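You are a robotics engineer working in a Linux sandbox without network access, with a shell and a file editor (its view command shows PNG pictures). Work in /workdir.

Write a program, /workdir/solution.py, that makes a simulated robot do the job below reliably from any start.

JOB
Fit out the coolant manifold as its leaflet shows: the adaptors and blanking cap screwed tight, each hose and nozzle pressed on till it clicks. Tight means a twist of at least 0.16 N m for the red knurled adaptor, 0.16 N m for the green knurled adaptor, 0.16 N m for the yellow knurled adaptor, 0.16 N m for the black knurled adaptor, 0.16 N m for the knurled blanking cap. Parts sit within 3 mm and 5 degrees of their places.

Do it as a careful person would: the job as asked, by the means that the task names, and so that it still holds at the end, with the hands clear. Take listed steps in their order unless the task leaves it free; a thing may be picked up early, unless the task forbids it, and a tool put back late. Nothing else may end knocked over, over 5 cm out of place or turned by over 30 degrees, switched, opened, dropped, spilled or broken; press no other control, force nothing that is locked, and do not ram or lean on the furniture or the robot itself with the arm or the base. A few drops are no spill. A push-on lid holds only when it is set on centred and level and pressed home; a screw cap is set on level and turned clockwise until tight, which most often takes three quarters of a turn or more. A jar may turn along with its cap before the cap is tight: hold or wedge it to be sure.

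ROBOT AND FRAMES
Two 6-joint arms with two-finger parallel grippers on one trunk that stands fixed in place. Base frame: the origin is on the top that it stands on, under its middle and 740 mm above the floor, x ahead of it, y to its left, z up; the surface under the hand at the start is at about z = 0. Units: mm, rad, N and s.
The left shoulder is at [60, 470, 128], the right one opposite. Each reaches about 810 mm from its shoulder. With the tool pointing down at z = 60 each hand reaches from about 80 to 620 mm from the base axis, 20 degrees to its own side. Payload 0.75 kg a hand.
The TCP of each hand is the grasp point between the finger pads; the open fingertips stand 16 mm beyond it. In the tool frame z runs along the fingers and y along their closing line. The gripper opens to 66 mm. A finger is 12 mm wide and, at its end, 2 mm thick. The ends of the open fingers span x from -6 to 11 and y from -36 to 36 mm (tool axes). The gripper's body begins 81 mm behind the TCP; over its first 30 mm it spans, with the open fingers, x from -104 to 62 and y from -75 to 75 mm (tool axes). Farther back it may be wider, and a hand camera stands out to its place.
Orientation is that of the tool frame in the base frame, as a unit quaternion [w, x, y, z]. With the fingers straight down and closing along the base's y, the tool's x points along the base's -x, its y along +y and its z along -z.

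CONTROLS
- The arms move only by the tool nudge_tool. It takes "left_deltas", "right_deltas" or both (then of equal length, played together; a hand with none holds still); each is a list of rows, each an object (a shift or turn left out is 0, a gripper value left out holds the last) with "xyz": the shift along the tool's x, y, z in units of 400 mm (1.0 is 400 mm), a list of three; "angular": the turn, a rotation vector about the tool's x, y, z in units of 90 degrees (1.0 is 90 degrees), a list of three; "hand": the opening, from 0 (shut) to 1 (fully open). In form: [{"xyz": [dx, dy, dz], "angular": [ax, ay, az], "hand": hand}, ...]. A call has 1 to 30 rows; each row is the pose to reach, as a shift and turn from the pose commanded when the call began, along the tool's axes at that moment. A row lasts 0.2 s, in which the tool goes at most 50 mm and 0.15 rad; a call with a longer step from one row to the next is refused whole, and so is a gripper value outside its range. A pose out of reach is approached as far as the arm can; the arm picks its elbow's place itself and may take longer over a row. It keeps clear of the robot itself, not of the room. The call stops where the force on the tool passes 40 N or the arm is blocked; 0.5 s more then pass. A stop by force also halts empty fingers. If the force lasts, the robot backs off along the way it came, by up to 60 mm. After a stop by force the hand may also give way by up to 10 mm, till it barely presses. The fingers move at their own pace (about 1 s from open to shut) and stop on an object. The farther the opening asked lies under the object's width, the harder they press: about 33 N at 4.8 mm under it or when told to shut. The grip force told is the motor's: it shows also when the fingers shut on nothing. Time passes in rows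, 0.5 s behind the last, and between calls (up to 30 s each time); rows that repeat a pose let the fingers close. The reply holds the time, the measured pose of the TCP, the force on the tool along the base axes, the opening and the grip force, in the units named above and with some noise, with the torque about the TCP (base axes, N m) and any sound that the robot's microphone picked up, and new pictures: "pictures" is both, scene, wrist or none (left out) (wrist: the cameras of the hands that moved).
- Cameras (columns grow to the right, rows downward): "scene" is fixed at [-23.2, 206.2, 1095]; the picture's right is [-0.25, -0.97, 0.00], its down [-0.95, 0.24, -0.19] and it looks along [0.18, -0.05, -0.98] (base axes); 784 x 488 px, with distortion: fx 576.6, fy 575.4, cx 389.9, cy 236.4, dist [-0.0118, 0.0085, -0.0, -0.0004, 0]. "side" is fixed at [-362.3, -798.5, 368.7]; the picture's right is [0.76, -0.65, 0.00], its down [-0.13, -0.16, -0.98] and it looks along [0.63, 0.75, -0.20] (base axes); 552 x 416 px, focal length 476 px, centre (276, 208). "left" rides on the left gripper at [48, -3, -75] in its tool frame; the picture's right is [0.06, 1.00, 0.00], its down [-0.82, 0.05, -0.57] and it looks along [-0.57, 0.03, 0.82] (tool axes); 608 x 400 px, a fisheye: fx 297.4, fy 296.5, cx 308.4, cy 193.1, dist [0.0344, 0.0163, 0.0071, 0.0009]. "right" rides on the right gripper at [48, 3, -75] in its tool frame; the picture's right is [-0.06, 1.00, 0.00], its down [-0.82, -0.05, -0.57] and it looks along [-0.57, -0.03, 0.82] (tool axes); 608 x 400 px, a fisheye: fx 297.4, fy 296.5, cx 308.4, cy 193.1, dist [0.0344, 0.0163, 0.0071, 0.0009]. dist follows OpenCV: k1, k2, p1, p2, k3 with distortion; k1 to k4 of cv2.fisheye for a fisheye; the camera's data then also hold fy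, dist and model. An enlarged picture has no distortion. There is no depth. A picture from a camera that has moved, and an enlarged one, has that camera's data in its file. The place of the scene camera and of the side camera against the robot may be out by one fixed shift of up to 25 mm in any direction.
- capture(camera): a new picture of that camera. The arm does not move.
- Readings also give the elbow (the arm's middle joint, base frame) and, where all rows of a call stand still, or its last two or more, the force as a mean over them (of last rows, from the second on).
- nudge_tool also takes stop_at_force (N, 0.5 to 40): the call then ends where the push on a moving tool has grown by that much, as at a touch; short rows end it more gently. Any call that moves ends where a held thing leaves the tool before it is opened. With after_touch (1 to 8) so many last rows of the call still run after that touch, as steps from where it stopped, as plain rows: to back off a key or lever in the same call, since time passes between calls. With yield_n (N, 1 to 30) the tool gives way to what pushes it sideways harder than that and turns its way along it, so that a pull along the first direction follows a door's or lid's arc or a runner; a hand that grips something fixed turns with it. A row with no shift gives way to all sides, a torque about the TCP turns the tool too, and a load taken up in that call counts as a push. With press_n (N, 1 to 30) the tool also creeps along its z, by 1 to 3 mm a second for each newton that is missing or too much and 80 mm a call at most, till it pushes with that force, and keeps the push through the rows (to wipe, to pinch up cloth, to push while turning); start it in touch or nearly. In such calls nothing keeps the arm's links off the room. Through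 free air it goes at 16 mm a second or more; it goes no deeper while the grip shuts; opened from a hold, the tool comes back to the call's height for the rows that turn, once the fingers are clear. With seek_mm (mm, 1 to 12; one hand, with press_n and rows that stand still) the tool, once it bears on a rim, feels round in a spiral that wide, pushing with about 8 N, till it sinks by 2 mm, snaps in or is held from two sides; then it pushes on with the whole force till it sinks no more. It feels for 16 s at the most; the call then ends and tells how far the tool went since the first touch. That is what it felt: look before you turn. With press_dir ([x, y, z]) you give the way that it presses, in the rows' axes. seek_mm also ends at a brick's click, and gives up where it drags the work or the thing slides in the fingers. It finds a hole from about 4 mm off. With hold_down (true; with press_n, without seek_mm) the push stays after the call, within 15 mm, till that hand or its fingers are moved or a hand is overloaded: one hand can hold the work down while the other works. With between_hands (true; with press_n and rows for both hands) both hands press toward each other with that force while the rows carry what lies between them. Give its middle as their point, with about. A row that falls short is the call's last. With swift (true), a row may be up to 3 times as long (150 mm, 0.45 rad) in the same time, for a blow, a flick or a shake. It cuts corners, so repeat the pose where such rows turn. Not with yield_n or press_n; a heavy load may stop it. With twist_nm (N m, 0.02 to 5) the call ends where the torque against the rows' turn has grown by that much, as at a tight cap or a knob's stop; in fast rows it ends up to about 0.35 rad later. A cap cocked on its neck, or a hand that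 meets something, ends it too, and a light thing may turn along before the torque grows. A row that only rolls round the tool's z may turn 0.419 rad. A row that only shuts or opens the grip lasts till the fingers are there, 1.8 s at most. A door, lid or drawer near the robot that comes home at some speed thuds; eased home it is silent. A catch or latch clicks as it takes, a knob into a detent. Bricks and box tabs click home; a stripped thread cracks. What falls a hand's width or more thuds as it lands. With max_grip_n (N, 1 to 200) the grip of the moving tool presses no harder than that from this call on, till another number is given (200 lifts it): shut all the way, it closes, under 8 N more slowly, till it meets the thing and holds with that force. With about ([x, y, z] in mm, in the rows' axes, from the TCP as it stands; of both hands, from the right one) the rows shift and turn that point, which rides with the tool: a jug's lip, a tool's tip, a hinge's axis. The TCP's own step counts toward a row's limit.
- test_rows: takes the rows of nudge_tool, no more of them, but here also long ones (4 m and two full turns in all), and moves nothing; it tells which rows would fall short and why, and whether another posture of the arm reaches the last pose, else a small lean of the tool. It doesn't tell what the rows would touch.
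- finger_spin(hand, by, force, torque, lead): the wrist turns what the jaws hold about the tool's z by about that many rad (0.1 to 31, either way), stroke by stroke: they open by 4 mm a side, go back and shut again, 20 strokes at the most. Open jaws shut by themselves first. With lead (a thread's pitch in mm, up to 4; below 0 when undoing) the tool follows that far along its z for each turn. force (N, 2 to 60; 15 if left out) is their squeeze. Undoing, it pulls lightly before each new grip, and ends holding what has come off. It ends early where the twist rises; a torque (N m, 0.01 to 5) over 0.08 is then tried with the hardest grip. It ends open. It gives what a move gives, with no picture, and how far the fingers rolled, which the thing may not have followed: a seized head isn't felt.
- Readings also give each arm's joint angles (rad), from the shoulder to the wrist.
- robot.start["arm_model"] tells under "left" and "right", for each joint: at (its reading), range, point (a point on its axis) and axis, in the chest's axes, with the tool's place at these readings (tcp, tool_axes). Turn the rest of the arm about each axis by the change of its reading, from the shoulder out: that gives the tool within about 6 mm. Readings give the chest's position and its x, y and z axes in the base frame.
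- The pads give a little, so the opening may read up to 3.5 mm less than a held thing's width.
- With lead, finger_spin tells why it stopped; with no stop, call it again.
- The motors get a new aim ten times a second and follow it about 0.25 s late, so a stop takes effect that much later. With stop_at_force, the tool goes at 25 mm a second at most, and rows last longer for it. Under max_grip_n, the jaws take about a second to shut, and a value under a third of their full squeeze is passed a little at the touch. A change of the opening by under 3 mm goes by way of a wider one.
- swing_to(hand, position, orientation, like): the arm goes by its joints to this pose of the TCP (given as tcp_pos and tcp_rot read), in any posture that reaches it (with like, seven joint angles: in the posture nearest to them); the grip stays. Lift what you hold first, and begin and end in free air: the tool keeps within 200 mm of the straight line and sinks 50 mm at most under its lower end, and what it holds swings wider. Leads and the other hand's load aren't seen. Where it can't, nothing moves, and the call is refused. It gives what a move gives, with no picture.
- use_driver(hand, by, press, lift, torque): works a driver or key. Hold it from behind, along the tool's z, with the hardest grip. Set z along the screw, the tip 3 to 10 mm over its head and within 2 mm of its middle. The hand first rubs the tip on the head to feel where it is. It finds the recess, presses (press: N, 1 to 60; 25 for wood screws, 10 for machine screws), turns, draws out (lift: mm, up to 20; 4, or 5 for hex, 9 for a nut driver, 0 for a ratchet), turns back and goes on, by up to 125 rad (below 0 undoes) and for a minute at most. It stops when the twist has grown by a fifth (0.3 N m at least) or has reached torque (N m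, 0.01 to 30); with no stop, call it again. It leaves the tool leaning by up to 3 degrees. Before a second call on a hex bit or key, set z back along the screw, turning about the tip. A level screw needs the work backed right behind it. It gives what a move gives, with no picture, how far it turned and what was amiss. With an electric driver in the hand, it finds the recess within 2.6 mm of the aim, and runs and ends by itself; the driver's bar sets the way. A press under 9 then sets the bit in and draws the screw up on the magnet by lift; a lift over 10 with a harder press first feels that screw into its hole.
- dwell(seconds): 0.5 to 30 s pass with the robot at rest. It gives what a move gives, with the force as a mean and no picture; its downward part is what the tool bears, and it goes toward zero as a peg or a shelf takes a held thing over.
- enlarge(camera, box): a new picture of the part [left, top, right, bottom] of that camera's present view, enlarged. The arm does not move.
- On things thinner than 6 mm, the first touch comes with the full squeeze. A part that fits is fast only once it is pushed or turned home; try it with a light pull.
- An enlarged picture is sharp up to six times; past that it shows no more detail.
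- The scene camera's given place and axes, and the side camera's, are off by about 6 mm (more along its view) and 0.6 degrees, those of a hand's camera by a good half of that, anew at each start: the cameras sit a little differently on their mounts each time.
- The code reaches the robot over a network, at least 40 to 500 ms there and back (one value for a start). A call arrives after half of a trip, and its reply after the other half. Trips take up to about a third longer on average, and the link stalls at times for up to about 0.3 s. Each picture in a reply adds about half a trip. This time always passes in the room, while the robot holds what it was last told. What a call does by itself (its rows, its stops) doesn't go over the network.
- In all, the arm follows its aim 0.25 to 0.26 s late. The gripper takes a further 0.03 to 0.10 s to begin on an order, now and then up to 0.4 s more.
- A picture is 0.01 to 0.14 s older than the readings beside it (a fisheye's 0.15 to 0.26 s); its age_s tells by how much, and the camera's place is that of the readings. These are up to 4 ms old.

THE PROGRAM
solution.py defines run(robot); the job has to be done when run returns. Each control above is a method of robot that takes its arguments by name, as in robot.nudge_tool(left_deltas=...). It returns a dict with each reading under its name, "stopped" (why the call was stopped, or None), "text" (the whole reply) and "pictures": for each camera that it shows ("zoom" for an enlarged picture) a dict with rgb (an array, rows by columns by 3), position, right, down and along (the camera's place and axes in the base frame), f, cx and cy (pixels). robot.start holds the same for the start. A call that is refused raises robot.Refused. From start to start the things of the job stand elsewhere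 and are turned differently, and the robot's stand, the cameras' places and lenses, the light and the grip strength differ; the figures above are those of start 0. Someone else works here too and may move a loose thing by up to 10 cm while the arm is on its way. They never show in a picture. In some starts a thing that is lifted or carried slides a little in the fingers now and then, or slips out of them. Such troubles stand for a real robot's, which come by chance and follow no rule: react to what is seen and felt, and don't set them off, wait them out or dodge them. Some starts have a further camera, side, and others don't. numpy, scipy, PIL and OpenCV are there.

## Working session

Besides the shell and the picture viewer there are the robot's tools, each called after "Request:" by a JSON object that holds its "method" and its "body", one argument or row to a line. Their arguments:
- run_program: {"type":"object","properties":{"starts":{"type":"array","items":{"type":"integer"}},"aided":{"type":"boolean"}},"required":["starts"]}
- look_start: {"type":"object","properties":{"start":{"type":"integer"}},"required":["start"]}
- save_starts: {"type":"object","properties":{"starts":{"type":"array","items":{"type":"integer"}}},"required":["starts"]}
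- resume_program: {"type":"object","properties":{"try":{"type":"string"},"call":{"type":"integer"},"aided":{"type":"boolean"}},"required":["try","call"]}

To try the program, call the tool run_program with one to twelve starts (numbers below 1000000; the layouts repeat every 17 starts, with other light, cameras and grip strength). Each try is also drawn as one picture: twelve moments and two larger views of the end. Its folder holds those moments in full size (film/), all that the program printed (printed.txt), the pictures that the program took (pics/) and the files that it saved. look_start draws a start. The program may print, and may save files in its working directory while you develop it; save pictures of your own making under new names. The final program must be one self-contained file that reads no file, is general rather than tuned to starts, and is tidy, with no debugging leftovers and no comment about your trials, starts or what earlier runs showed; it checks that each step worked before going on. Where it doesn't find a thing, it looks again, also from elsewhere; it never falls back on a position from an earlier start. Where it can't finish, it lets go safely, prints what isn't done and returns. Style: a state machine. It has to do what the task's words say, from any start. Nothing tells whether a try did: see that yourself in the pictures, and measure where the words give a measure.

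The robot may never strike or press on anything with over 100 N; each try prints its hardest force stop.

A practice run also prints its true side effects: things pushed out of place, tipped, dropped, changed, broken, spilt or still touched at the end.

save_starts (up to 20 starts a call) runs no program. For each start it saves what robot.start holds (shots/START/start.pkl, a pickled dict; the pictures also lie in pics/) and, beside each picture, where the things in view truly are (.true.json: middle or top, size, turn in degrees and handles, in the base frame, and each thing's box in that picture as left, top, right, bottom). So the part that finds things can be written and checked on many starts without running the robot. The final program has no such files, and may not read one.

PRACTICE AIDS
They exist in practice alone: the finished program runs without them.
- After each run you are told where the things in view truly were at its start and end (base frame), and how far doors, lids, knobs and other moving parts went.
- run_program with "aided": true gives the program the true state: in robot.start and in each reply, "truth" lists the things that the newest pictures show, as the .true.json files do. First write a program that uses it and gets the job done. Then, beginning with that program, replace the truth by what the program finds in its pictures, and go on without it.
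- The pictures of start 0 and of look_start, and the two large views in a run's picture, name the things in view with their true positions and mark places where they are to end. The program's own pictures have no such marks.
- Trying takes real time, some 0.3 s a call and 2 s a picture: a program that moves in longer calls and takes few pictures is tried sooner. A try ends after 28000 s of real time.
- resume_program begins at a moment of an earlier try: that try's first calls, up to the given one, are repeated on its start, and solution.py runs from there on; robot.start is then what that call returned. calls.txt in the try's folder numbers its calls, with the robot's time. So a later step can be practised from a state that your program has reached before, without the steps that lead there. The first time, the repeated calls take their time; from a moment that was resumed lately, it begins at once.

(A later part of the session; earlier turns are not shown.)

Request:
{"method": "run_program", "body": {
  "starts": [0,2,3,4,7,11],
  "aided": true
}}

```text
start 0: the program ran to its end; ended at 1197 s after 822 calls; force stops 0; side effects: none; picture: runs/030_start0/film.png
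truly, at the start (base frame, mm): red knurled adaptor middle [390.0, 36.0, 16.0], turned -17.0 degrees; longest hose middle [355.0, -122.0, 60.0], turned -84.0 degrees; cone nozzle middle [147.0, 130.0, 18.0], turned -60.0 degrees; green knurled adaptor middle [91.0, -11.0, 16.0], turned 137.0 degrees; medium hose middle [98.0, -179.0, 30.0], turned -158.0 degrees; needle nozzle middle [353.0, 103.0, 25.0], turned -22.0 degrees; yellow knurled adaptor middle [299.0, 389.0, 16.0], turned -40.0 degrees; short hose middle [346.0, 185.0, 22.0], turned -151.0 degrees; flare nozzle middle [68.0, 105.0, 18.0], turned 118.0 degrees; black knurled adaptor middle [139.0, 54.0, 16.0], turned 32.0 degrees; long hose middle [310.0, 119.0, 39.0], turned -96.0 degrees; stub nozzle middle [251.0, -263.0, 12.0], turned -170.0 degrees; knurled blanking cap middle [90.0, 309.0, 9.0], turned 55.0 degrees; wheel arbor middle [355.0, -335.0, 104.0], turned -90.0 degrees; knurled nut middle [355.0, -415.0, 20.0], turned -90.0 degrees; wheel pack leaflet middle [529.0, -560.0, 133.0], turned -90.0 degrees
truly, at the end (base frame, mm): red knurled adaptor middle [235.0, 178.0, 58.0], turned 6.0 degrees; longest hose middle [235.0, 178.0, 113.0], turned -79.0 degrees; cone nozzle middle [235.0, 178.0, 171.0], turned -80.0 degrees; green knurled adaptor middle [235.0, 124.0, 58.0], turned 129.0 degrees; medium hose middle [235.0, 124.0, 95.0], turned -136.0 degrees; needle nozzle middle [235.0, 124.0, 143.0], turned -26.0 degrees; yellow knurled adaptor middle [235.0, 16.0, 58.0], turned -75.0 degrees; short hose middle [235.0, 16.0, 87.0], turned -180.0 degrees; flare nozzle middle [235.0, 16.0, 118.0], turned 111.0 degrees; black knurled adaptor middle [235.0, -38.0, 58.0], turned 19.0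 degrees; long hose middle [235.0, -38.0, 104.0], turned -122.0 degrees; stub nozzle middle [235.0, -38.0, 147.0], turned -176.0 degrees; knurled blanking cap middle [235.0, 70.0, 51.0], turned 66.0 degrees; wheel arbor middle [355.0, -335.0, 104.0], turned -90.0 degrees; brass bush middle [275.0, -415.0, 26.0], turned -90.0 degrees; blue spacer middle [190.0, -415.0, 20.0], turned -90.0 degrees
calls 822 t 1196.9 real 1415 fitted 13 clicks 15 pops 7 MB 220

start 2: the program ran to its end; ended at 1180 s after 785 calls; force stops 0; side effects: none; picture: runs/030_start2/film.png
truly, at the start (base frame, mm): red knurled adaptor middle [334.0, 344.0, 16.0], turned -76.0 degrees; longest hose middle [452.0, -210.0, 60.0], turned -94.0 degrees; cone nozzle middle [251.0, -72.0, 18.0], turned 135.0 degrees; green knurled adaptor middle [458.0, 35.0, 16.0], turned -23.0 degrees; medium hose middle [177.0, -225.0, 30.0], turned -131.0 degrees; needle nozzle middle [475.0, -282.0, 37.0], turned 143.0 degrees; yellow knurled adaptor middle [266.0, 112.0, 16.0], turned -97.0 degrees; short hose middle [270.0, -119.0, 22.0], turned -50.0 degrees; flare nozzle middle [488.0, 98.0, 18.0], turned -127.0 degrees; black knurled adaptor middle [180.0, -67.0, 16.0], turned -166.0 degrees; long hose middle [507.0, -93.0, 39.0], turned 161.0 degrees; stub nozzle middle [371.0, -16.0, 12.0], turned -19.0 degrees; knurled blanking cap middle [298.0, 238.0, 21.0], turned -96.0 degrees; hose board middle [361.0, -234.0, 10.0], turned -94.0 degrees; fittings board middle [346.0, 236.0, 9.0], turned -86.0 degrees; coolant header leaflet middle [629.0, 20.0, 133.0], turned -90.0 degrees
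truly, at the end (base frame, mm): red knurled adaptor middle [335.0, 128.0, 58.0], turned -106.0 degrees; longest hose middle [335.0, 128.0, 113.0], turned -11.0 degrees; cone nozzle middle [335.0, 128.0, 171.0], turned -111.0 degrees; green knurled adaptor middle [335.0, 74.0, 58.0], turned -48.0 degrees; medium hose middle [335.0, 74.0, 95.0], turned 17.0 degrees; needle nozzle middle [335.0, 74.0, 143.0], turned -164.0 degrees; yellow knurled adaptor middle [335.0, -34.0, 58.0], turned -94.0 degrees; short hose middle [335.0, -34.0, 87.0], turned 175.0 degrees; flare nozzle middle [335.0, -34.0, 118.0], turned -135.0 degrees; black knurled adaptor middle [335.0, -88.0, 58.0], turned -168.0 degrees; long hose middle [335.0, -88.0, 104.0], turned -175.0 degrees; stub nozzle middle [371.0, -16.0, 12.0], turned -19.0 degrees; knurled blanking cap middle [335.0, 20.0, 51.0], turned -72.0 degrees; blue spacer middle [290.0, -465.0, 20.0], turned -90.0 degrees; red spacer middle [290.0, -385.0, 21.0], turned -90.0 degrees; brass bush middle [375.0, -465.0, 26.0], turned -90.0 degrees
approach, green adaptor: the green adaptor isn't where it was
calls 785 t 1179.5 real 1404 fitted 12 clicks 10 pops 3 MB 257

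start 3: the program ran to its end; ended at 1208 s after 713 calls; force stops 0; side effects: none; picture: runs/030_start3/film.png
truly, at the start (base frame, mm): red knurled adaptor middle [469.0, 50.0, 16.0], turned -74.0 degrees; longest hose middle [460.0, -147.0, 60.0], turned -82.0 degrees; cone nozzle middle [421.0, -65.0, 18.0], turned 126.0 degrees; green knurled adaptor middle [398.0, 366.0, 16.0], turned -35.0 degrees; medium hose middle [275.0, -282.0, 30.0], turned 103.0 degrees; needle nozzle middle [203.0, -141.0, 25.0], turned -142.0 degrees; yellow knurled adaptor middle [214.0, 335.0, 16.0], turned 36.0 degrees; short hose middle [535.0, -248.0, 22.0], turned -35.0 degrees; flare nozzle middle [191.0, -199.0, 18.0], turned -112.0 degrees; black knurled adaptor middle [165.0, -30.0, 16.0], turned -137.0 degrees; long hose middle [465.0, -61.0, 39.0], turned 121.0 degrees; stub nozzle middle [378.0, 57.0, 12.0], turned -66.0 degrees; knurled blanking cap middle [206.0, 178.0, 9.0], turned -18.0 degrees; brass bush middle [375.0, -465.0, 26.0], turned -90.0 degrees; knurled nut middle [455.0, -465.0, 20.0], turned -90.0 degrees; wheel arbor middle [455.0, -385.0, 104.0], turned -90.0 degrees
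truly, at the end (base frame, mm): red knurled adaptor middle [335.0, 128.0, 62.0], turned 45.0 degrees; longest hose middle [460.0, -147.0, 60.0], turned -82.0 degrees; cone nozzle middle [421.0, -65.0, 18.0], turned 126.0 degrees; green knurled adaptor middle [335.0, 74.0, 58.0], turned -73.0 degrees; medium hose middle [335.0, 74.0, 95.0], turned -77.0 degrees; needle nozzle middle [224.0, -2.0, 8.0], turned -34.0 degrees; yellow knurled adaptor middle [335.0, -34.0, 58.0], turned 129.0 degrees; short hose middle [335.0, -34.0, 87.0], turned -172.0 degrees; flare nozzle middle [335.0, -34.0, 118.0], turned -102.0 degrees; black knurled adaptor middle [335.0, -88.0, 58.0], turned -168.0 degrees; long hose middle [335.0, -88.0, 104.0], turned 178.0 degrees; stub nozzle middle [378.0, 57.0, 12.0], turned -66.0 degrees; knurled blanking cap middle [335.0, 20.0, 51.0], turned -67.0 degrees; fittings board middle [350.0, 245.0, 9.0], turned -90.0 degrees; blue spacer middle [290.0, -465.0, 20.0], turned -90.0 degrees; red spacer middle [290.0, -385.0, 21.0], turned -90.0 degrees
approach, red adaptor: the red adaptor isn't where it was
seat, red adaptor: stopped in row 1 (left hand): the held thing left the tool; the commanded pose is now the m
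carry, needle nozzle: it can't be made out in the fingers
set_down, needle nozzle: it didn't stay where it was set down
calls 713 t 1208.1 real 1510 fitted 8 clicks 5 pops 1 MB 266

start 4: the program ran to its end; ended at 1264 s after 826 calls; force stops 0; side effects: none; picture: runs/030_start4/film.png
truly, at the start (base frame, mm): red knurled adaptor middle [363.0, 338.0, 28.0], turned -31.0 degrees; longest hose middle [455.0, -158.0, 60.0], turned -90.0 degrees; cone nozzle middle [427.0, -263.0, 18.0], turned -32.0 degrees; green knurled adaptor middle [412.0, 90.0, 16.0], turned 125.0 degrees; medium hose middle [350.0, -180.0, 42.0], turned -103.0 degrees; needle nozzle middle [477.0, 10.0, 25.0], turned -9.0 degrees; yellow knurled adaptor middle [270.0, 120.0, 16.0], turned -92.0 degrees; short hose middle [247.0, -48.0, 22.0], turned 66.0 degrees; flare nozzle middle [176.0, -205.0, 18.0], turned 87.0 degrees; black knurled adaptor middle [260.0, 18.0, 16.0], turned -46.0 degrees; long hose middle [516.0, -224.0, 39.0], turned -102.0 degrees; stub nozzle middle [394.0, -2.0, 12.0], turned 9.0 degrees; knurled blanking cap middle [198.0, 172.0, 9.0], turned -33.0 degrees; hose board middle [365.0, -188.0, 10.0], turned -90.0 degrees; fittings board middle [356.0, 282.0, 9.0], turned -86.0 degrees; coolant header leaflet middle [612.0, 17.0, 133.0], turned -89.0 degrees
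truly, at the end (base frame, mm): red knurled adaptor middle [335.0, 128.0, 58.0], turned -60.0 degrees; longest hose middle [335.0, 128.0, 113.0], turned -135.0 degrees; cone nozzle middle [335.0, 128.0, 171.0], turned -41.0 degrees; green knurled adaptor middle [335.0, 74.0, 58.0], turned 117.0 degrees; medium hose middle [335.0, 74.0, 95.0], turned -90.0 degrees; needle nozzle middle [335.0, 74.0, 143.0], turned -153.0 degrees; yellow knurled adaptor middle [335.0, -34.0, 58.0], turned -101.0 degrees; short hose middle [335.0, -34.0, 87.0], turned -66.0 degrees; flare nozzle middle [335.0, -34.0, 118.0], turned 84.0 degrees; black knurled adaptor middle [335.0, -88.0, 58.0], turned -73.0 degrees; long hose middle [335.0, -88.0, 104.0], turned 63.0 degrees; stub nozzle middle [335.0, -88.0, 147.0], turned 160.0 degrees; knurled blanking cap middle [335.0, 20.0, 51.0], turned -23.0 degrees; blue spacer middle [290.0, -465.0, 20.0], turned -90.0 degrees; red spacer middle [290.0, -385.0, 21.0], turned -90.0 degrees; brass bush middle [375.0, -465.0, 26.0], turned -90.0 degrees
calls 826 t 1264.2 real 1505 fitted 13 clicks 12 pops 4 MB 219

start 7: the program ran to its end; ended at 1317 s after 858 calls; force stops 0; side effects: none; picture: runs/030_start7/film.png
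truly, at the start (base frame, mm): red knurled adaptor middle [428.0, -50.0, 16.0], turned -91.0 degrees; longest hose middle [425.0, -196.0, 60.0], turned -93.0 degrees; cone nozzle middle [409.0, 17.0, 18.0], turned 8.0 degrees; green knurled adaptor middle [239.0, 324.0, 16.0], turned 122.0 degrees; medium hose middle [434.0, 87.0, 30.0], turned -74.0 degrees; needle nozzle middle [424.0, -98.0, 25.0], turned 14.0 degrees; yellow knurled adaptor middle [296.0, 172.0, 16.0], turned -85.0 degrees; short hose middle [117.0, -248.0, 22.0], turned -117.0 degrees; flare nozzle middle [452.0, -298.0, 18.0], turned -134.0 degrees; black knurled adaptor middle [401.0, 299.0, 28.0], turned 45.0 degrees; long hose middle [367.0, -101.0, 39.0], turned -54.0 degrees; stub nozzle middle [122.0, -60.0, 12.0], turned 36.0 degrees; knurled blanking cap middle [377.0, 359.0, 9.0], turned 31.0 degrees; wheel arbor middle [405.0, -385.0, 104.0], turned -90.0 degrees; knurled nut middle [405.0, -465.0, 20.0], turned -90.0 degrees; brass bush middle [325.0, -465.0, 26.0], turned -90.0 degrees
truly, at the end (base frame, mm): red knurled adaptor middle [285.0, 128.0, 58.0], turned 111.0 degrees; longest hose middle [285.0, 128.0, 113.0], turned -51.0 degrees; cone nozzle middle [285.0, 128.0, 171.0], turned -6.0 degrees; green knurled adaptor middle [285.0, 74.0, 58.0], turned 149.0 degrees; medium hose middle [285.0, 74.0, 95.0], turned -86.0 degrees; needle nozzle middle [285.0, 74.0, 143.0], turned 39.0 degrees; yellow knurled adaptor middle [285.0, -34.0, 58.0], turned -108.0 degrees; short hose middle [285.0, -34.0, 87.0], turned -123.0 degrees; flare nozzle middle [285.0, -34.0, 118.0], turned -169.0 degrees; black knurled adaptor middle [285.0, -88.0, 58.0], turned 93.0 degrees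; long hose middle [285.0, -88.0, 104.0], turned -49.0 degrees; stub nozzle middle [285.0, -88.0, 147.0], turned 18.0 degrees; knurled blanking cap middle [285.0, 20.0, 51.0], turned 14.0 degrees; wheel arbor middle [405.0, -385.0, 104.0], turned -90.0 degrees; blue spacer middle [240.0, -465.0, 20.0], turned -90.0 degrees; brass bush middle [325.0, -465.0, 26.0], turned -90.0 degrees
grasp, cone nozzle: the fingers met something
calls 858 t 1317.4 real 1560 fitted 13 clicks 12 pops 4 MB 243

start 11: the program ran to its end; ended at 1054 s after 644 calls; force stops 0; side effects: none; picture: runs/030_start11/film.png
truly, at the start (base frame, mm): red knurled adaptor middle [386.0, 118.0, 16.0], turned -56.0 degrees; longest hose middle [397.0, -108.0, 60.0], turned -84.0 degrees; cone nozzle middle [370.0, -29.0, 18.0], turned -66.0 degrees; green knurled adaptor middle [123.0, 202.0, 16.0], turned 27.0 degrees; medium hose middle [173.0, -29.0, 30.0], turned -77.0 degrees; needle nozzle middle [172.0, 49.0, 25.0], turned -5.0 degrees; yellow knurled adaptor middle [131.0, 321.0, 16.0], turned 113.0 degrees; short hose middle [434.0, 110.0, 22.0], turned -77.0 degrees; flare nozzle middle [208.0, 246.0, 18.0], turned -26.0 degrees; black knurled adaptor middle [319.0, 190.0, 16.0], turned -108.0 degrees; long hose middle [430.0, 40.0, 39.0], turned 161.0 degrees; stub nozzle middle [333.0, 89.0, 12.0], turned -176.0 degrees; knurled blanking cap middle [386.0, 22.0, 9.0], turned -173.0 degrees; knurled nut middle [405.0, -365.0, 20.0], turned -90.0 degrees; wheel pack leaflet middle [579.0, -510.0, 133.0], turned -90.0 degrees; brass bush middle [325.0, -365.0, 26.0], turned -90.0 degrees
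truly, at the end (base frame, mm): red knurled adaptor middle [285.0, 228.0, 58.0], turned -59.0 degrees; longest hose middle [285.0, 228.0, 113.0], turned -77.0 degrees; cone nozzle middle [285.0, 228.0, 171.0], turned 80.0 degrees; green knurled adaptor middle [285.0, 174.0, 58.0], turned 59.0 degrees; medium hose middle [285.0, 174.0, 95.0], turned -41.0 degrees; needle nozzle middle [285.0, 174.0, 143.0], turned 38.0 degrees; yellow knurled adaptor middle [285.0, 66.0, 58.0], turned 110.0 degrees; short hose middle [285.0, 66.0, 87.0], turned -97.0 degrees; flare nozzle middle [285.0, 66.0, 118.0], turned 70.0 degrees; black knurled adaptor middle [319.0, 190.0, 16.0], turned -108.0 degrees; long hose middle [430.0, 40.0, 39.0], turned 161.0 degrees; stub nozzle middle [333.0, 89.0, 12.0], turned -176.0 degrees; knurled blanking cap middle [285.0, 120.0, 51.0], turned 108.0 degrees; blue spacer middle [240.0, -365.0, 20.0], turned -90.0 degrees; brass bush middle [325.0, -365.0, 26.0], turned -90.0 degrees; fittings board middle [300.0, 345.0, 9.0], turned -90.0 degrees
snap, needle nozzle: it didn't click on
calls 644 t 1054.1 real 1236 fitted 10 clicks 9 pops 3 MB 215
```

```bash
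cd /workdir; ls; ls src dev; wc -l src/*.py; cat solution.py; cat dev/build.sh; ls runs | tail -20
```

```text
dev
pics
runs
shots
solution.py
src
start0
v
dev:
__pycache__
an1.py
an2.py
an3.py
an4.py
an5.py
an6.py
an7.py
an8.py
base.py
build.sh
cache.py
collect.py
e1.py
e2.py
e3.py
e4.py
ed.py
jt.py
kin.py
mech.py
mont.py
off.py
offall.sh
raw.py
sol.py
spy.py
vis0.py

src:
10_geometry.py
20_shapes.py
30_model.py
40_arm.py
50_bench.py
60_plan.py
70_job.py
  121 src/10_geometry.py
  239 src/20_shapes.py
  336 src/30_model.py
  301 src/40_arm.py
  286 src/50_bench.py
  179 src/60_plan.py
  397 src/70_job.py
 1859 total
import sys; sys.path.insert(0,'/workdir/dev'); import spy, sol
def run(robot):
    if spy.start_number()%2: sol.DEPTHS[:]=[4,4,4]
    spy.run(robot, stop=lambda job,n: job.troubles>=4)
#!/bin/sh
# joins src/*.py into dev/sol.py ; with "final" also into solution.py
cd /workdir; python3 - <<'P'
import glob
open('dev/sol.py','w').write('\n\n\n'.join(open(f).read().strip('\n') for f in sorted(glob.glob('src/*.py')))+'\n')
P
[ "$1" = final ] && cp dev/sol.py solution.py; true
021_start6
021_start9
022_start3
022_start6
023_start0
023_start2
023_start3
023_start4
024_start4
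025_start4
026_start2
027_start2
028_start4
029_start4
030_start0
030_start11
030_start2
030_start3
030_start4
030_start7
```

```bash
cd /workdir; cat src/10_geometry.py src/20_shapes.py
```

```text
"""Fit out the coolant manifold as its leaflet shows.

The program keeps a model of the bench that it fits to every picture it takes.
The same fit calibrates the cameras and the arms' joint readings.  A state machine
then takes the parts in the leaflet's order: it finds each one, stands it up or
hands it over by way of the bench where that is needed, fits it and checks it.

Units are mm, rad and N, in the base frame unless a name says otherwise.
"""
import enum
import functools
import itertools

import cv2
import numpy as np
from scipy.spatial.transform import Rotation

X, Y, Z = np.eye(3)
DEG = np.pi / 180


# ---------------------------------------------------------------- geometry

def vec(*values):
    return np.array(values, float)


def unit(v):
    return v / np.maximum(np.linalg.norm(v, axis=-1, keepdims=True), 1e-12)


def turn(rotvec):
    return cv2.Rodrigues(np.asarray(rotvec, float))[0]


def rotvec(matrix):
    return Rotation.from_matrix(matrix).as_rotvec()


def angle(a, b):
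    return np.arctan2(np.linalg.norm(np.cross(a, b)), np.dot(a, b))


def align(a, b):
    """The smallest rotation that takes direction a to direction b."""
    axis = np.cross(a, b)
    if np.linalg.norm(axis) < 1e-9:
        axis = np.cross(a, X if abs(a[0]) < 0.9 else Y)
    return turn(unit(axis) * angle(a, b))


def skew(v):
    return np.array([[0, -v[2], v[1]], [v[2], 0, -v[0]], [-v[1], v[0], 0]])


def heading(yaw):
    return vec(np.cos(yaw), np.sin(yaw), 0)


def wrap(a):
    return (a + np.pi) % (2 * np.pi) - np.pi


def ramp(value, zero, one):
    return np.clip((value - zero) / (one - zero), 0, 1)


def circle(radius, spacing):
    count = int(2 * np.pi * radius / spacing) + 4
    return np.arange(count) * 2 * np.pi / count


def grid(*axes):
    return np.stack(np.meshgrid(*axes, indexing="ij"), -1).reshape(-1, len(axes)).astype(float)


class Pose:
    """A rigid placement: origin p and axes R."""

    def __init__(self, p, R=np.eye(3)):
        self.p, self.R = np.array(p, float), R

    def __matmul__(self, other):
        return Pose(self.p + self.R @ other.p, self.R @ other.R)

    @property
    def axis(self):
        return self.R[:, 2]

    def inverse(self):
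        return Pose(-self.R.T @ self.p, self.R.T)

    def apply(self, points):
        return points @ self.R.T + self.p

    def local(self, points):
        return (points - self.p) @ self.R

    def shifted(self, shift):
        return Pose(self.p + shift, self.R)

    def moved(self, twist):
        """Shifted by twist[:3] and turned about its own origin by twist[3:]."""
        return Pose(self.p + twist[:3], turn(twist[3:]) @ self.R)


def tool_down(p, yaw, pitch=0.0):
    """Fingers down, the camera looking towards yaw; pitch swings the fingers that way."""
    return Pose(p, turn(Z * yaw) @ turn(Y * (np.pi - pitch)))


def tool_for(tool, local, target):
    """A tool pose changed as little as it takes to bring a round part, at local in the tool, to target."""
    now = tool @ local
    swing = align(now.axis, target.axis)
    return Pose(target.p + swing @ (tool.p - now.p), swing @ tool.R)


def axis_frame(p, axis):
    """A pose whose z is this axis and whose y is level."""
    return Pose(p, turn(Z * np.arctan2(axis[1], axis[0])) @ turn(Y * angle(axis, Z)))
# ---------------------------------------------------------------- shapes

class Colour:
    """A surface colour: its Lab contrast against the bench, and whether that can change sign."""

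    def __init__(self, contrast, either_way=False, hue_width=25):
        self.contrast, self.hue_width = vec(*contrast), hue_width * DEG
        self.probe = np.append(self.contrast / (0.5 * self.contrast @ self.contrast), either_way)

    def likeness(self, lab):
        """How far (0 to 1) white-balanced Lab pixels look like this colour."""
        light, chroma = lab[..., 0], np.hypot(lab[..., 1], lab[..., 2])
        if self.contrast[0] < 0:
            return ramp(light, 34, 24) * ramp(chroma, 11, 6)
        if self.contrast[0] > 0:
            return ramp(light, 58, 70) * ramp(chroma, 9, 5)
        hue = np.arctan2(lab[..., 2], lab[..., 1]) - np.arctan2(self.contrast[2], self.contrast[1])
        full = np.linalg.norm(self.contrast)
        return (ramp(abs(wrap(hue)), self.hue_width, 0.6 * self.hue_width)
                * ramp(chroma, 0.35 * full, 0.7 * full))


RED = Colour((0, 40, 26), hue_width=15)
GREEN = Colour((0, -32, 20))
YELLOW = Colour((0, 1, 52), hue_width=15)
ORANGE = Colour((0, 42, 50), hue_width=13)
BLUE = Colour((0, 10, -46))
BRASS = Colour((0, 4, 36))
BEIGE = Colour((0, -4, 14))
BROWN = Colour((0, 11, 24), hue_width=18)
BLACK = Colour((-28, 0, 0))
GREY = Colour((18, 0, 0), either_way=True)
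PAPER = Colour((25, 0, 0))


def line_edges(lines, eye, spacing):
    """Points, normals and colour probes along straight edges (start, end, outward, probe)."""
    rows = [np.zeros((0, 10))]
    for start, end, outward, probe in lines:
        count = int(np.linalg.norm(end - start) / spacing) + 1
        points = start + np.outer((np.arange(count) + 0.5) / count, end - start)
        normals = unit(np.cross(points - eye, end - start))
        normals *= np.sign(normals @ outward)[:, None]
        rows.append(np.hstack([points, normals, np.tile(probe, (count, 1))]))
    return np.vstack(rows)


class Lathe:
    """A solid of revolution: its (z, radius) profile from the foot up, and a bore or rim that shows on top."""
    spacing = 1.5

    def __init__(self, profile, colour=None, ring=0.0):
        self.z, self.r = np.array(profile, float).T
        self.colour, self.ring, self.outlines = colour, ring, {}
        self.height, self.radius = float(self.z[-1]), float(self.r.max())
        self.middle = Z * self.height / 2
        self.size = np.hypot(self.height / 2, self.radius)
        levels = np.linspace(4, self.height - 4, min(int(self.height / 6) + 1, 24))
        self.spheres = np.outer(levels, Z), self.radius_at(levels)
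        around = np.array([heading(a) for a in np.arange(10) * np.pi / 5])
        self.skin = np.vstack([around * self.radius_at(z) + Z * z for z in
                               np.linspace(0, self.height, int(self.height / 9) + 2)])

    def radius_at(self, z):
        return np.interp(z, self.z, self.r)

    def distance(self, points):
        z = points[..., 2]
        side = np.hypot(points[..., 0], points[..., 1]) - self.radius_at(z)
        end = np.maximum(-z, z - self.height)
        return np.hypot(np.maximum(side, 0), np.maximum(end, 0)) + np.minimum(np.maximum(side, end), 0)

    def depth(self, axis):
        """How far the solid reaches below its foot's centre when its axis points along axis."""
        return np.max(self.r * np.hypot(axis[0], axis[1]) - self.z * axis[2])

    def edges(self, eye):
        sight = eye - self.middle
        key = round(angle(sight, Z) / (3 * DEG) - 0.5), round(4 * np.log(np.linalg.norm(sight)))
        if key not in self.outlines:
            slant = (key[0] + 0.5) * 3 * DEG
            self.outlines[key] = self.outline(
                self.middle + np.exp(key[1] / 4) * vec(np.sin(slant), 0, np.cos(slant)))
        spin = Pose(np.zeros(3), turn(Z * np.arctan2(eye[1], eye[0])))
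        return transform_edges(self.outlines[key], spin)

    def outline(self, eye):
        """The silhouette and the ring on the top face, from an eye in the x-z plane."""
        z, r = np.r_[0, self.z, self.height], np.r_[0, self.r, 0]
        length = np.hypot(np.diff(z), np.diff(r))
        out, up = np.diff(z) / length, -np.diff(r) / length
        rows = []
        for i in range(1, len(length)):
            facing = out[i] * r[i] - up[i] * (eye[2] - z[i])
            if abs(facing) < abs(out[i] * eye[0]):
                count = int(length[i] / self.spacing) + 1
                rows += [(z[i] + t * (z[i + 1] - z[i]), r[i] + t * (r[i + 1] - r[i]),
                          side * np.arccos(facing / (out[i] * eye[0])), out[i], up[i])
                         for t in (np.arange(count) + 0.5) / count for side in (-1, 1)]
            if out[i - 1] * up[i] > up[i - 1] * out[i]:
                for a in circle(r[i], self.spacing):
                    below, above = (out[k] * (eye[0] * np.cos(a) - r[i]) + up[k] * (eye[2] - z[i])
                                    for k in (i - 1, i))
                    if below * above < 0:
                        w = below / (below - above)
                        rows.append((z[i], r[i], a, out[i - 1] + w * (out[i] - out[i - 1]),
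                                     up[i - 1] + w * (up[i] - up[i - 1])))
        z, r, a, out, up = np.array(rows).T
        points = np.stack([r * np.cos(a), r * np.sin(a), z], 1)
        normals = unit(np.stack([out * np.cos(a), out * np.sin(a), up], 1))
        rays = (points + 0.35 * normals)[:, None] + unit(points - eye)[:, None] * np.arange(-60, 60, 0.7)[:, None]
        edges = np.hstack([points, normals, np.tile(self.colour.probe, (len(points), 1))])
        edges = edges[(self.distance(rays) > 0).all(1)]
        if self.ring and eye[2] - self.height > 0.1 * (14 - self.ring) * eye[0] + 20:
            radial = np.array([heading(a) for a in circle(self.ring, self.spacing)])
            points = radial * self.ring + Z * self.height
            normals = unit(np.cross(points - eye, np.cross(radial, Z)))
            normals *= -np.sign((normals * radial).sum(1))[:, None]
            edges = np.vstack([edges, np.hstack([points, normals, np.tile(self.colour.probe, (len(points), 1))])])
        return edges


class Block:
    """A box standing on its origin; pictures are matched to its outline, or on bare metal to its top face."""
    spacing = 6.0

    def __init__(self, half_x, half_y, height, colour=None):
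        self.half, self.colour, self.height = vec(half_x, half_y, height / 2), colour, height
        self.middle, self.size = Z * height / 2, np.linalg.norm(self.half)
        self.skin = self.middle + self.half * grid(*[(-1, 1)] * 3)

    def distance(self, points):
        gap = abs(points - self.middle) - self.half
        return np.linalg.norm(np.maximum(gap, 0), axis=-1) + np.minimum(gap.max(-1), 0)

    def hides(self, eye, points):
        with np.errstate(divide="ignore", invalid="ignore"):
            cuts = [(self.middle + side * self.half - eye) / (points - eye) for side in (-1, 1)]
        enter, leave = np.minimum(*cuts).max(-1), np.maximum(*cuts).min(-1)
        return (enter < leave) & (enter > 0) & (enter < 1 - 2 / np.linalg.norm(points - eye, axis=-1))

    def edges(self, eye):
        lines = []
        for out, along in ((X, Y), (-X, Y), (Y, X), (-Y, X)):
            level = -Z if eye @ out > self.half @ abs(out) and not self.colour.probe[3] else Z
            ends = [self.middle + self.half * (out + level + side * along) for side in (-1, 1)]
            lines.append((*ends, out + 0.5 * level, self.colour.probe))
        return line_edges(lines, eye, self.spacing)


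class Label:
    """A colour patch on the face of the manifold that looks towards -x."""
    spacing, middle, size = 2.0, np.zeros(3), 16.0

    def __init__(self, colour):
        self.colour = colour

    def edges(self, eye):
        half = vec(0, 12, 11)
        lines = [(half * (out - along), half * (out + along), out, self.colour.probe)
                 for out, along in ((Z, Y), (-Z, Y), (Y, Z), (-Y, Z))]
        return line_edges(lines if unit(eye)[0] < -0.25 else [], eye, self.spacing)


class OpenFingers:
    """The edges of the fully open fingers that the hand's camera sees against the bench."""
    spacing, middle, size, colour = 2.0, np.zeros(3), 40.0, BLACK

    @classmethod
    def edges(cls, eye):
        near_tip, far_tip, far_root = vec(7.57, 32.85, 16.17), vec(-1.4, 32.65, 15.58), vec(-22.6, 38.3, -46.1)
        back_tip, back_root = vec(8.6, 33.6, 15.7), vec(14.2, 45.1, -11.6)
        lines = [(near_tip, far_tip, -Y), (far_tip, far_root, -Y), (back_tip, back_root, Y)]
        return line_edges([(a * flip, b * flip, out * flip, BLACK.probe) for a, b, out in lines
                           for flip in (vec(1, 1, 1), vec(1, -1, 1))], eye, cls.spacing)


def transform_edges(edges, pose):
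    return np.hstack([pose.apply(edges[:, :3]), edges[:, 3:6] @ pose.R.T, edges[:, 6:]])


def ball(centre, start, end):
    return [(z, np.sqrt(7.33 ** 2 - (z - centre) ** 2)) for z in np.linspace(start, end, 6)]


def adaptor(colour):
    return Lathe([(0, 13), (16.5, 13), (18, 11.5), (18.01, 8.3), (20.5, 5)] + ball(25.9, 21, 31), colour,
                 ring=0 if colour is BLACK else 3.7)


def hose(links):
    profile = []
    for z in np.arange(links) * HOSE_LINK:
        profile += [(z + (z > 0), 10.75), (z + 8.4, 10.75), (z + 11.3, 9.5), (z + HOSE_LINK, 4.6)]
    return Lathe(profile + ball(z + 20.6, z + 18.3, z + 25.5), BLUE, ring=3.7)


def nozzle(colour, spout, ring):
    return Lathe([(0, 10.75), (14, 10.75)] + spout, colour, ring)


HOSE_LINK = 17.55
SHAPES = {
    "red adaptor": adaptor(RED),
    "green adaptor": adaptor(GREEN),
    "yellow adaptor": adaptor(YELLOW),
    "black adaptor": adaptor(BLACK),
    "blanking cap": Lathe([(0, 13), (17, 13), (18, 12.3)], GREY, ring=12.3),
    "longest hose": hose(5),
    "long hose": hose(4),
    "medium hose": hose(3),
    "short hose": hose(2),
    "cone nozzle": nozzle(ORANGE, [(36, 3.2)], 0),
    "needle nozzle": nozzle(BLACK, [(24, 2.4), (50, 1.7)], 0),
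    "flare nozzle": nozzle(YELLOW, [(19.5, 6.9), (36, 14)], 11.4),
    "stub nozzle": nozzle(GREY, [(24, 6.9)], 4.4),
}

# The leaflet: for each port, from the manifold's +y end, its label and its parts from the bottom up.
LEAFLET = [
    (RED, ["red adaptor", "longest hose", "cone nozzle"]),
    (GREEN, ["green adaptor", "medium hose", "needle nozzle"]),
    (None, ["blanking cap"]),
    (YELLOW, ["yellow adaptor", "short hose", "flare nozzle"]),
    (BLACK, ["black adaptor", "long hose", "stub nozzle"]),
]
PORT_PITCH = 54.0
MANIFOLD = Block(20.3, 135, 35, GREY)
PORT = Lathe([(0, 9.4), (7.5, 9.4), (7.51, 5.5), (17.5, 5.5)], BRASS)
BOARD = Block(120, 57.5, 12, BEIGE)
WHEEL_BOARD = Block(125, 80, 12, BROWN)

# Things that are only kept clear of, each with its place on what carries it.
ON_ROBOT_STAND = [(Lathe([(0, 50), (40, 50), (41, 40), (90, 36), (500, 20)]), (0, 0, 0))]
ON_ROBOT_STAND += [(Lathe([(0, 110), (25, 110), (26, 65), (100, 65)]), (60, y, 0)) for y in (-470, 470)]
ON_MANIFOLD = [(Block(13, 8, 26), (33, 0, 0)), (Block(10, 12, 12), (30, 97, 0)), (Block(10, 12, 12), (30, -97, 0))]
ON_BOARD = [(Lathe([(0, 7), (7, 7)]), (x, y, 12)) for x in (-90, -30, 30, 90) for y in (-30, 30)]
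ON_WHEEL_BOARD = [(Block(110, 62, 60), (0, 0, 0)), (Block(95, 215, 270), (255, -187, 0)),
                  (Lathe([(0, 32), (70, 32), (71, 20), (200, 20)]), (84, 38, 0))]
```

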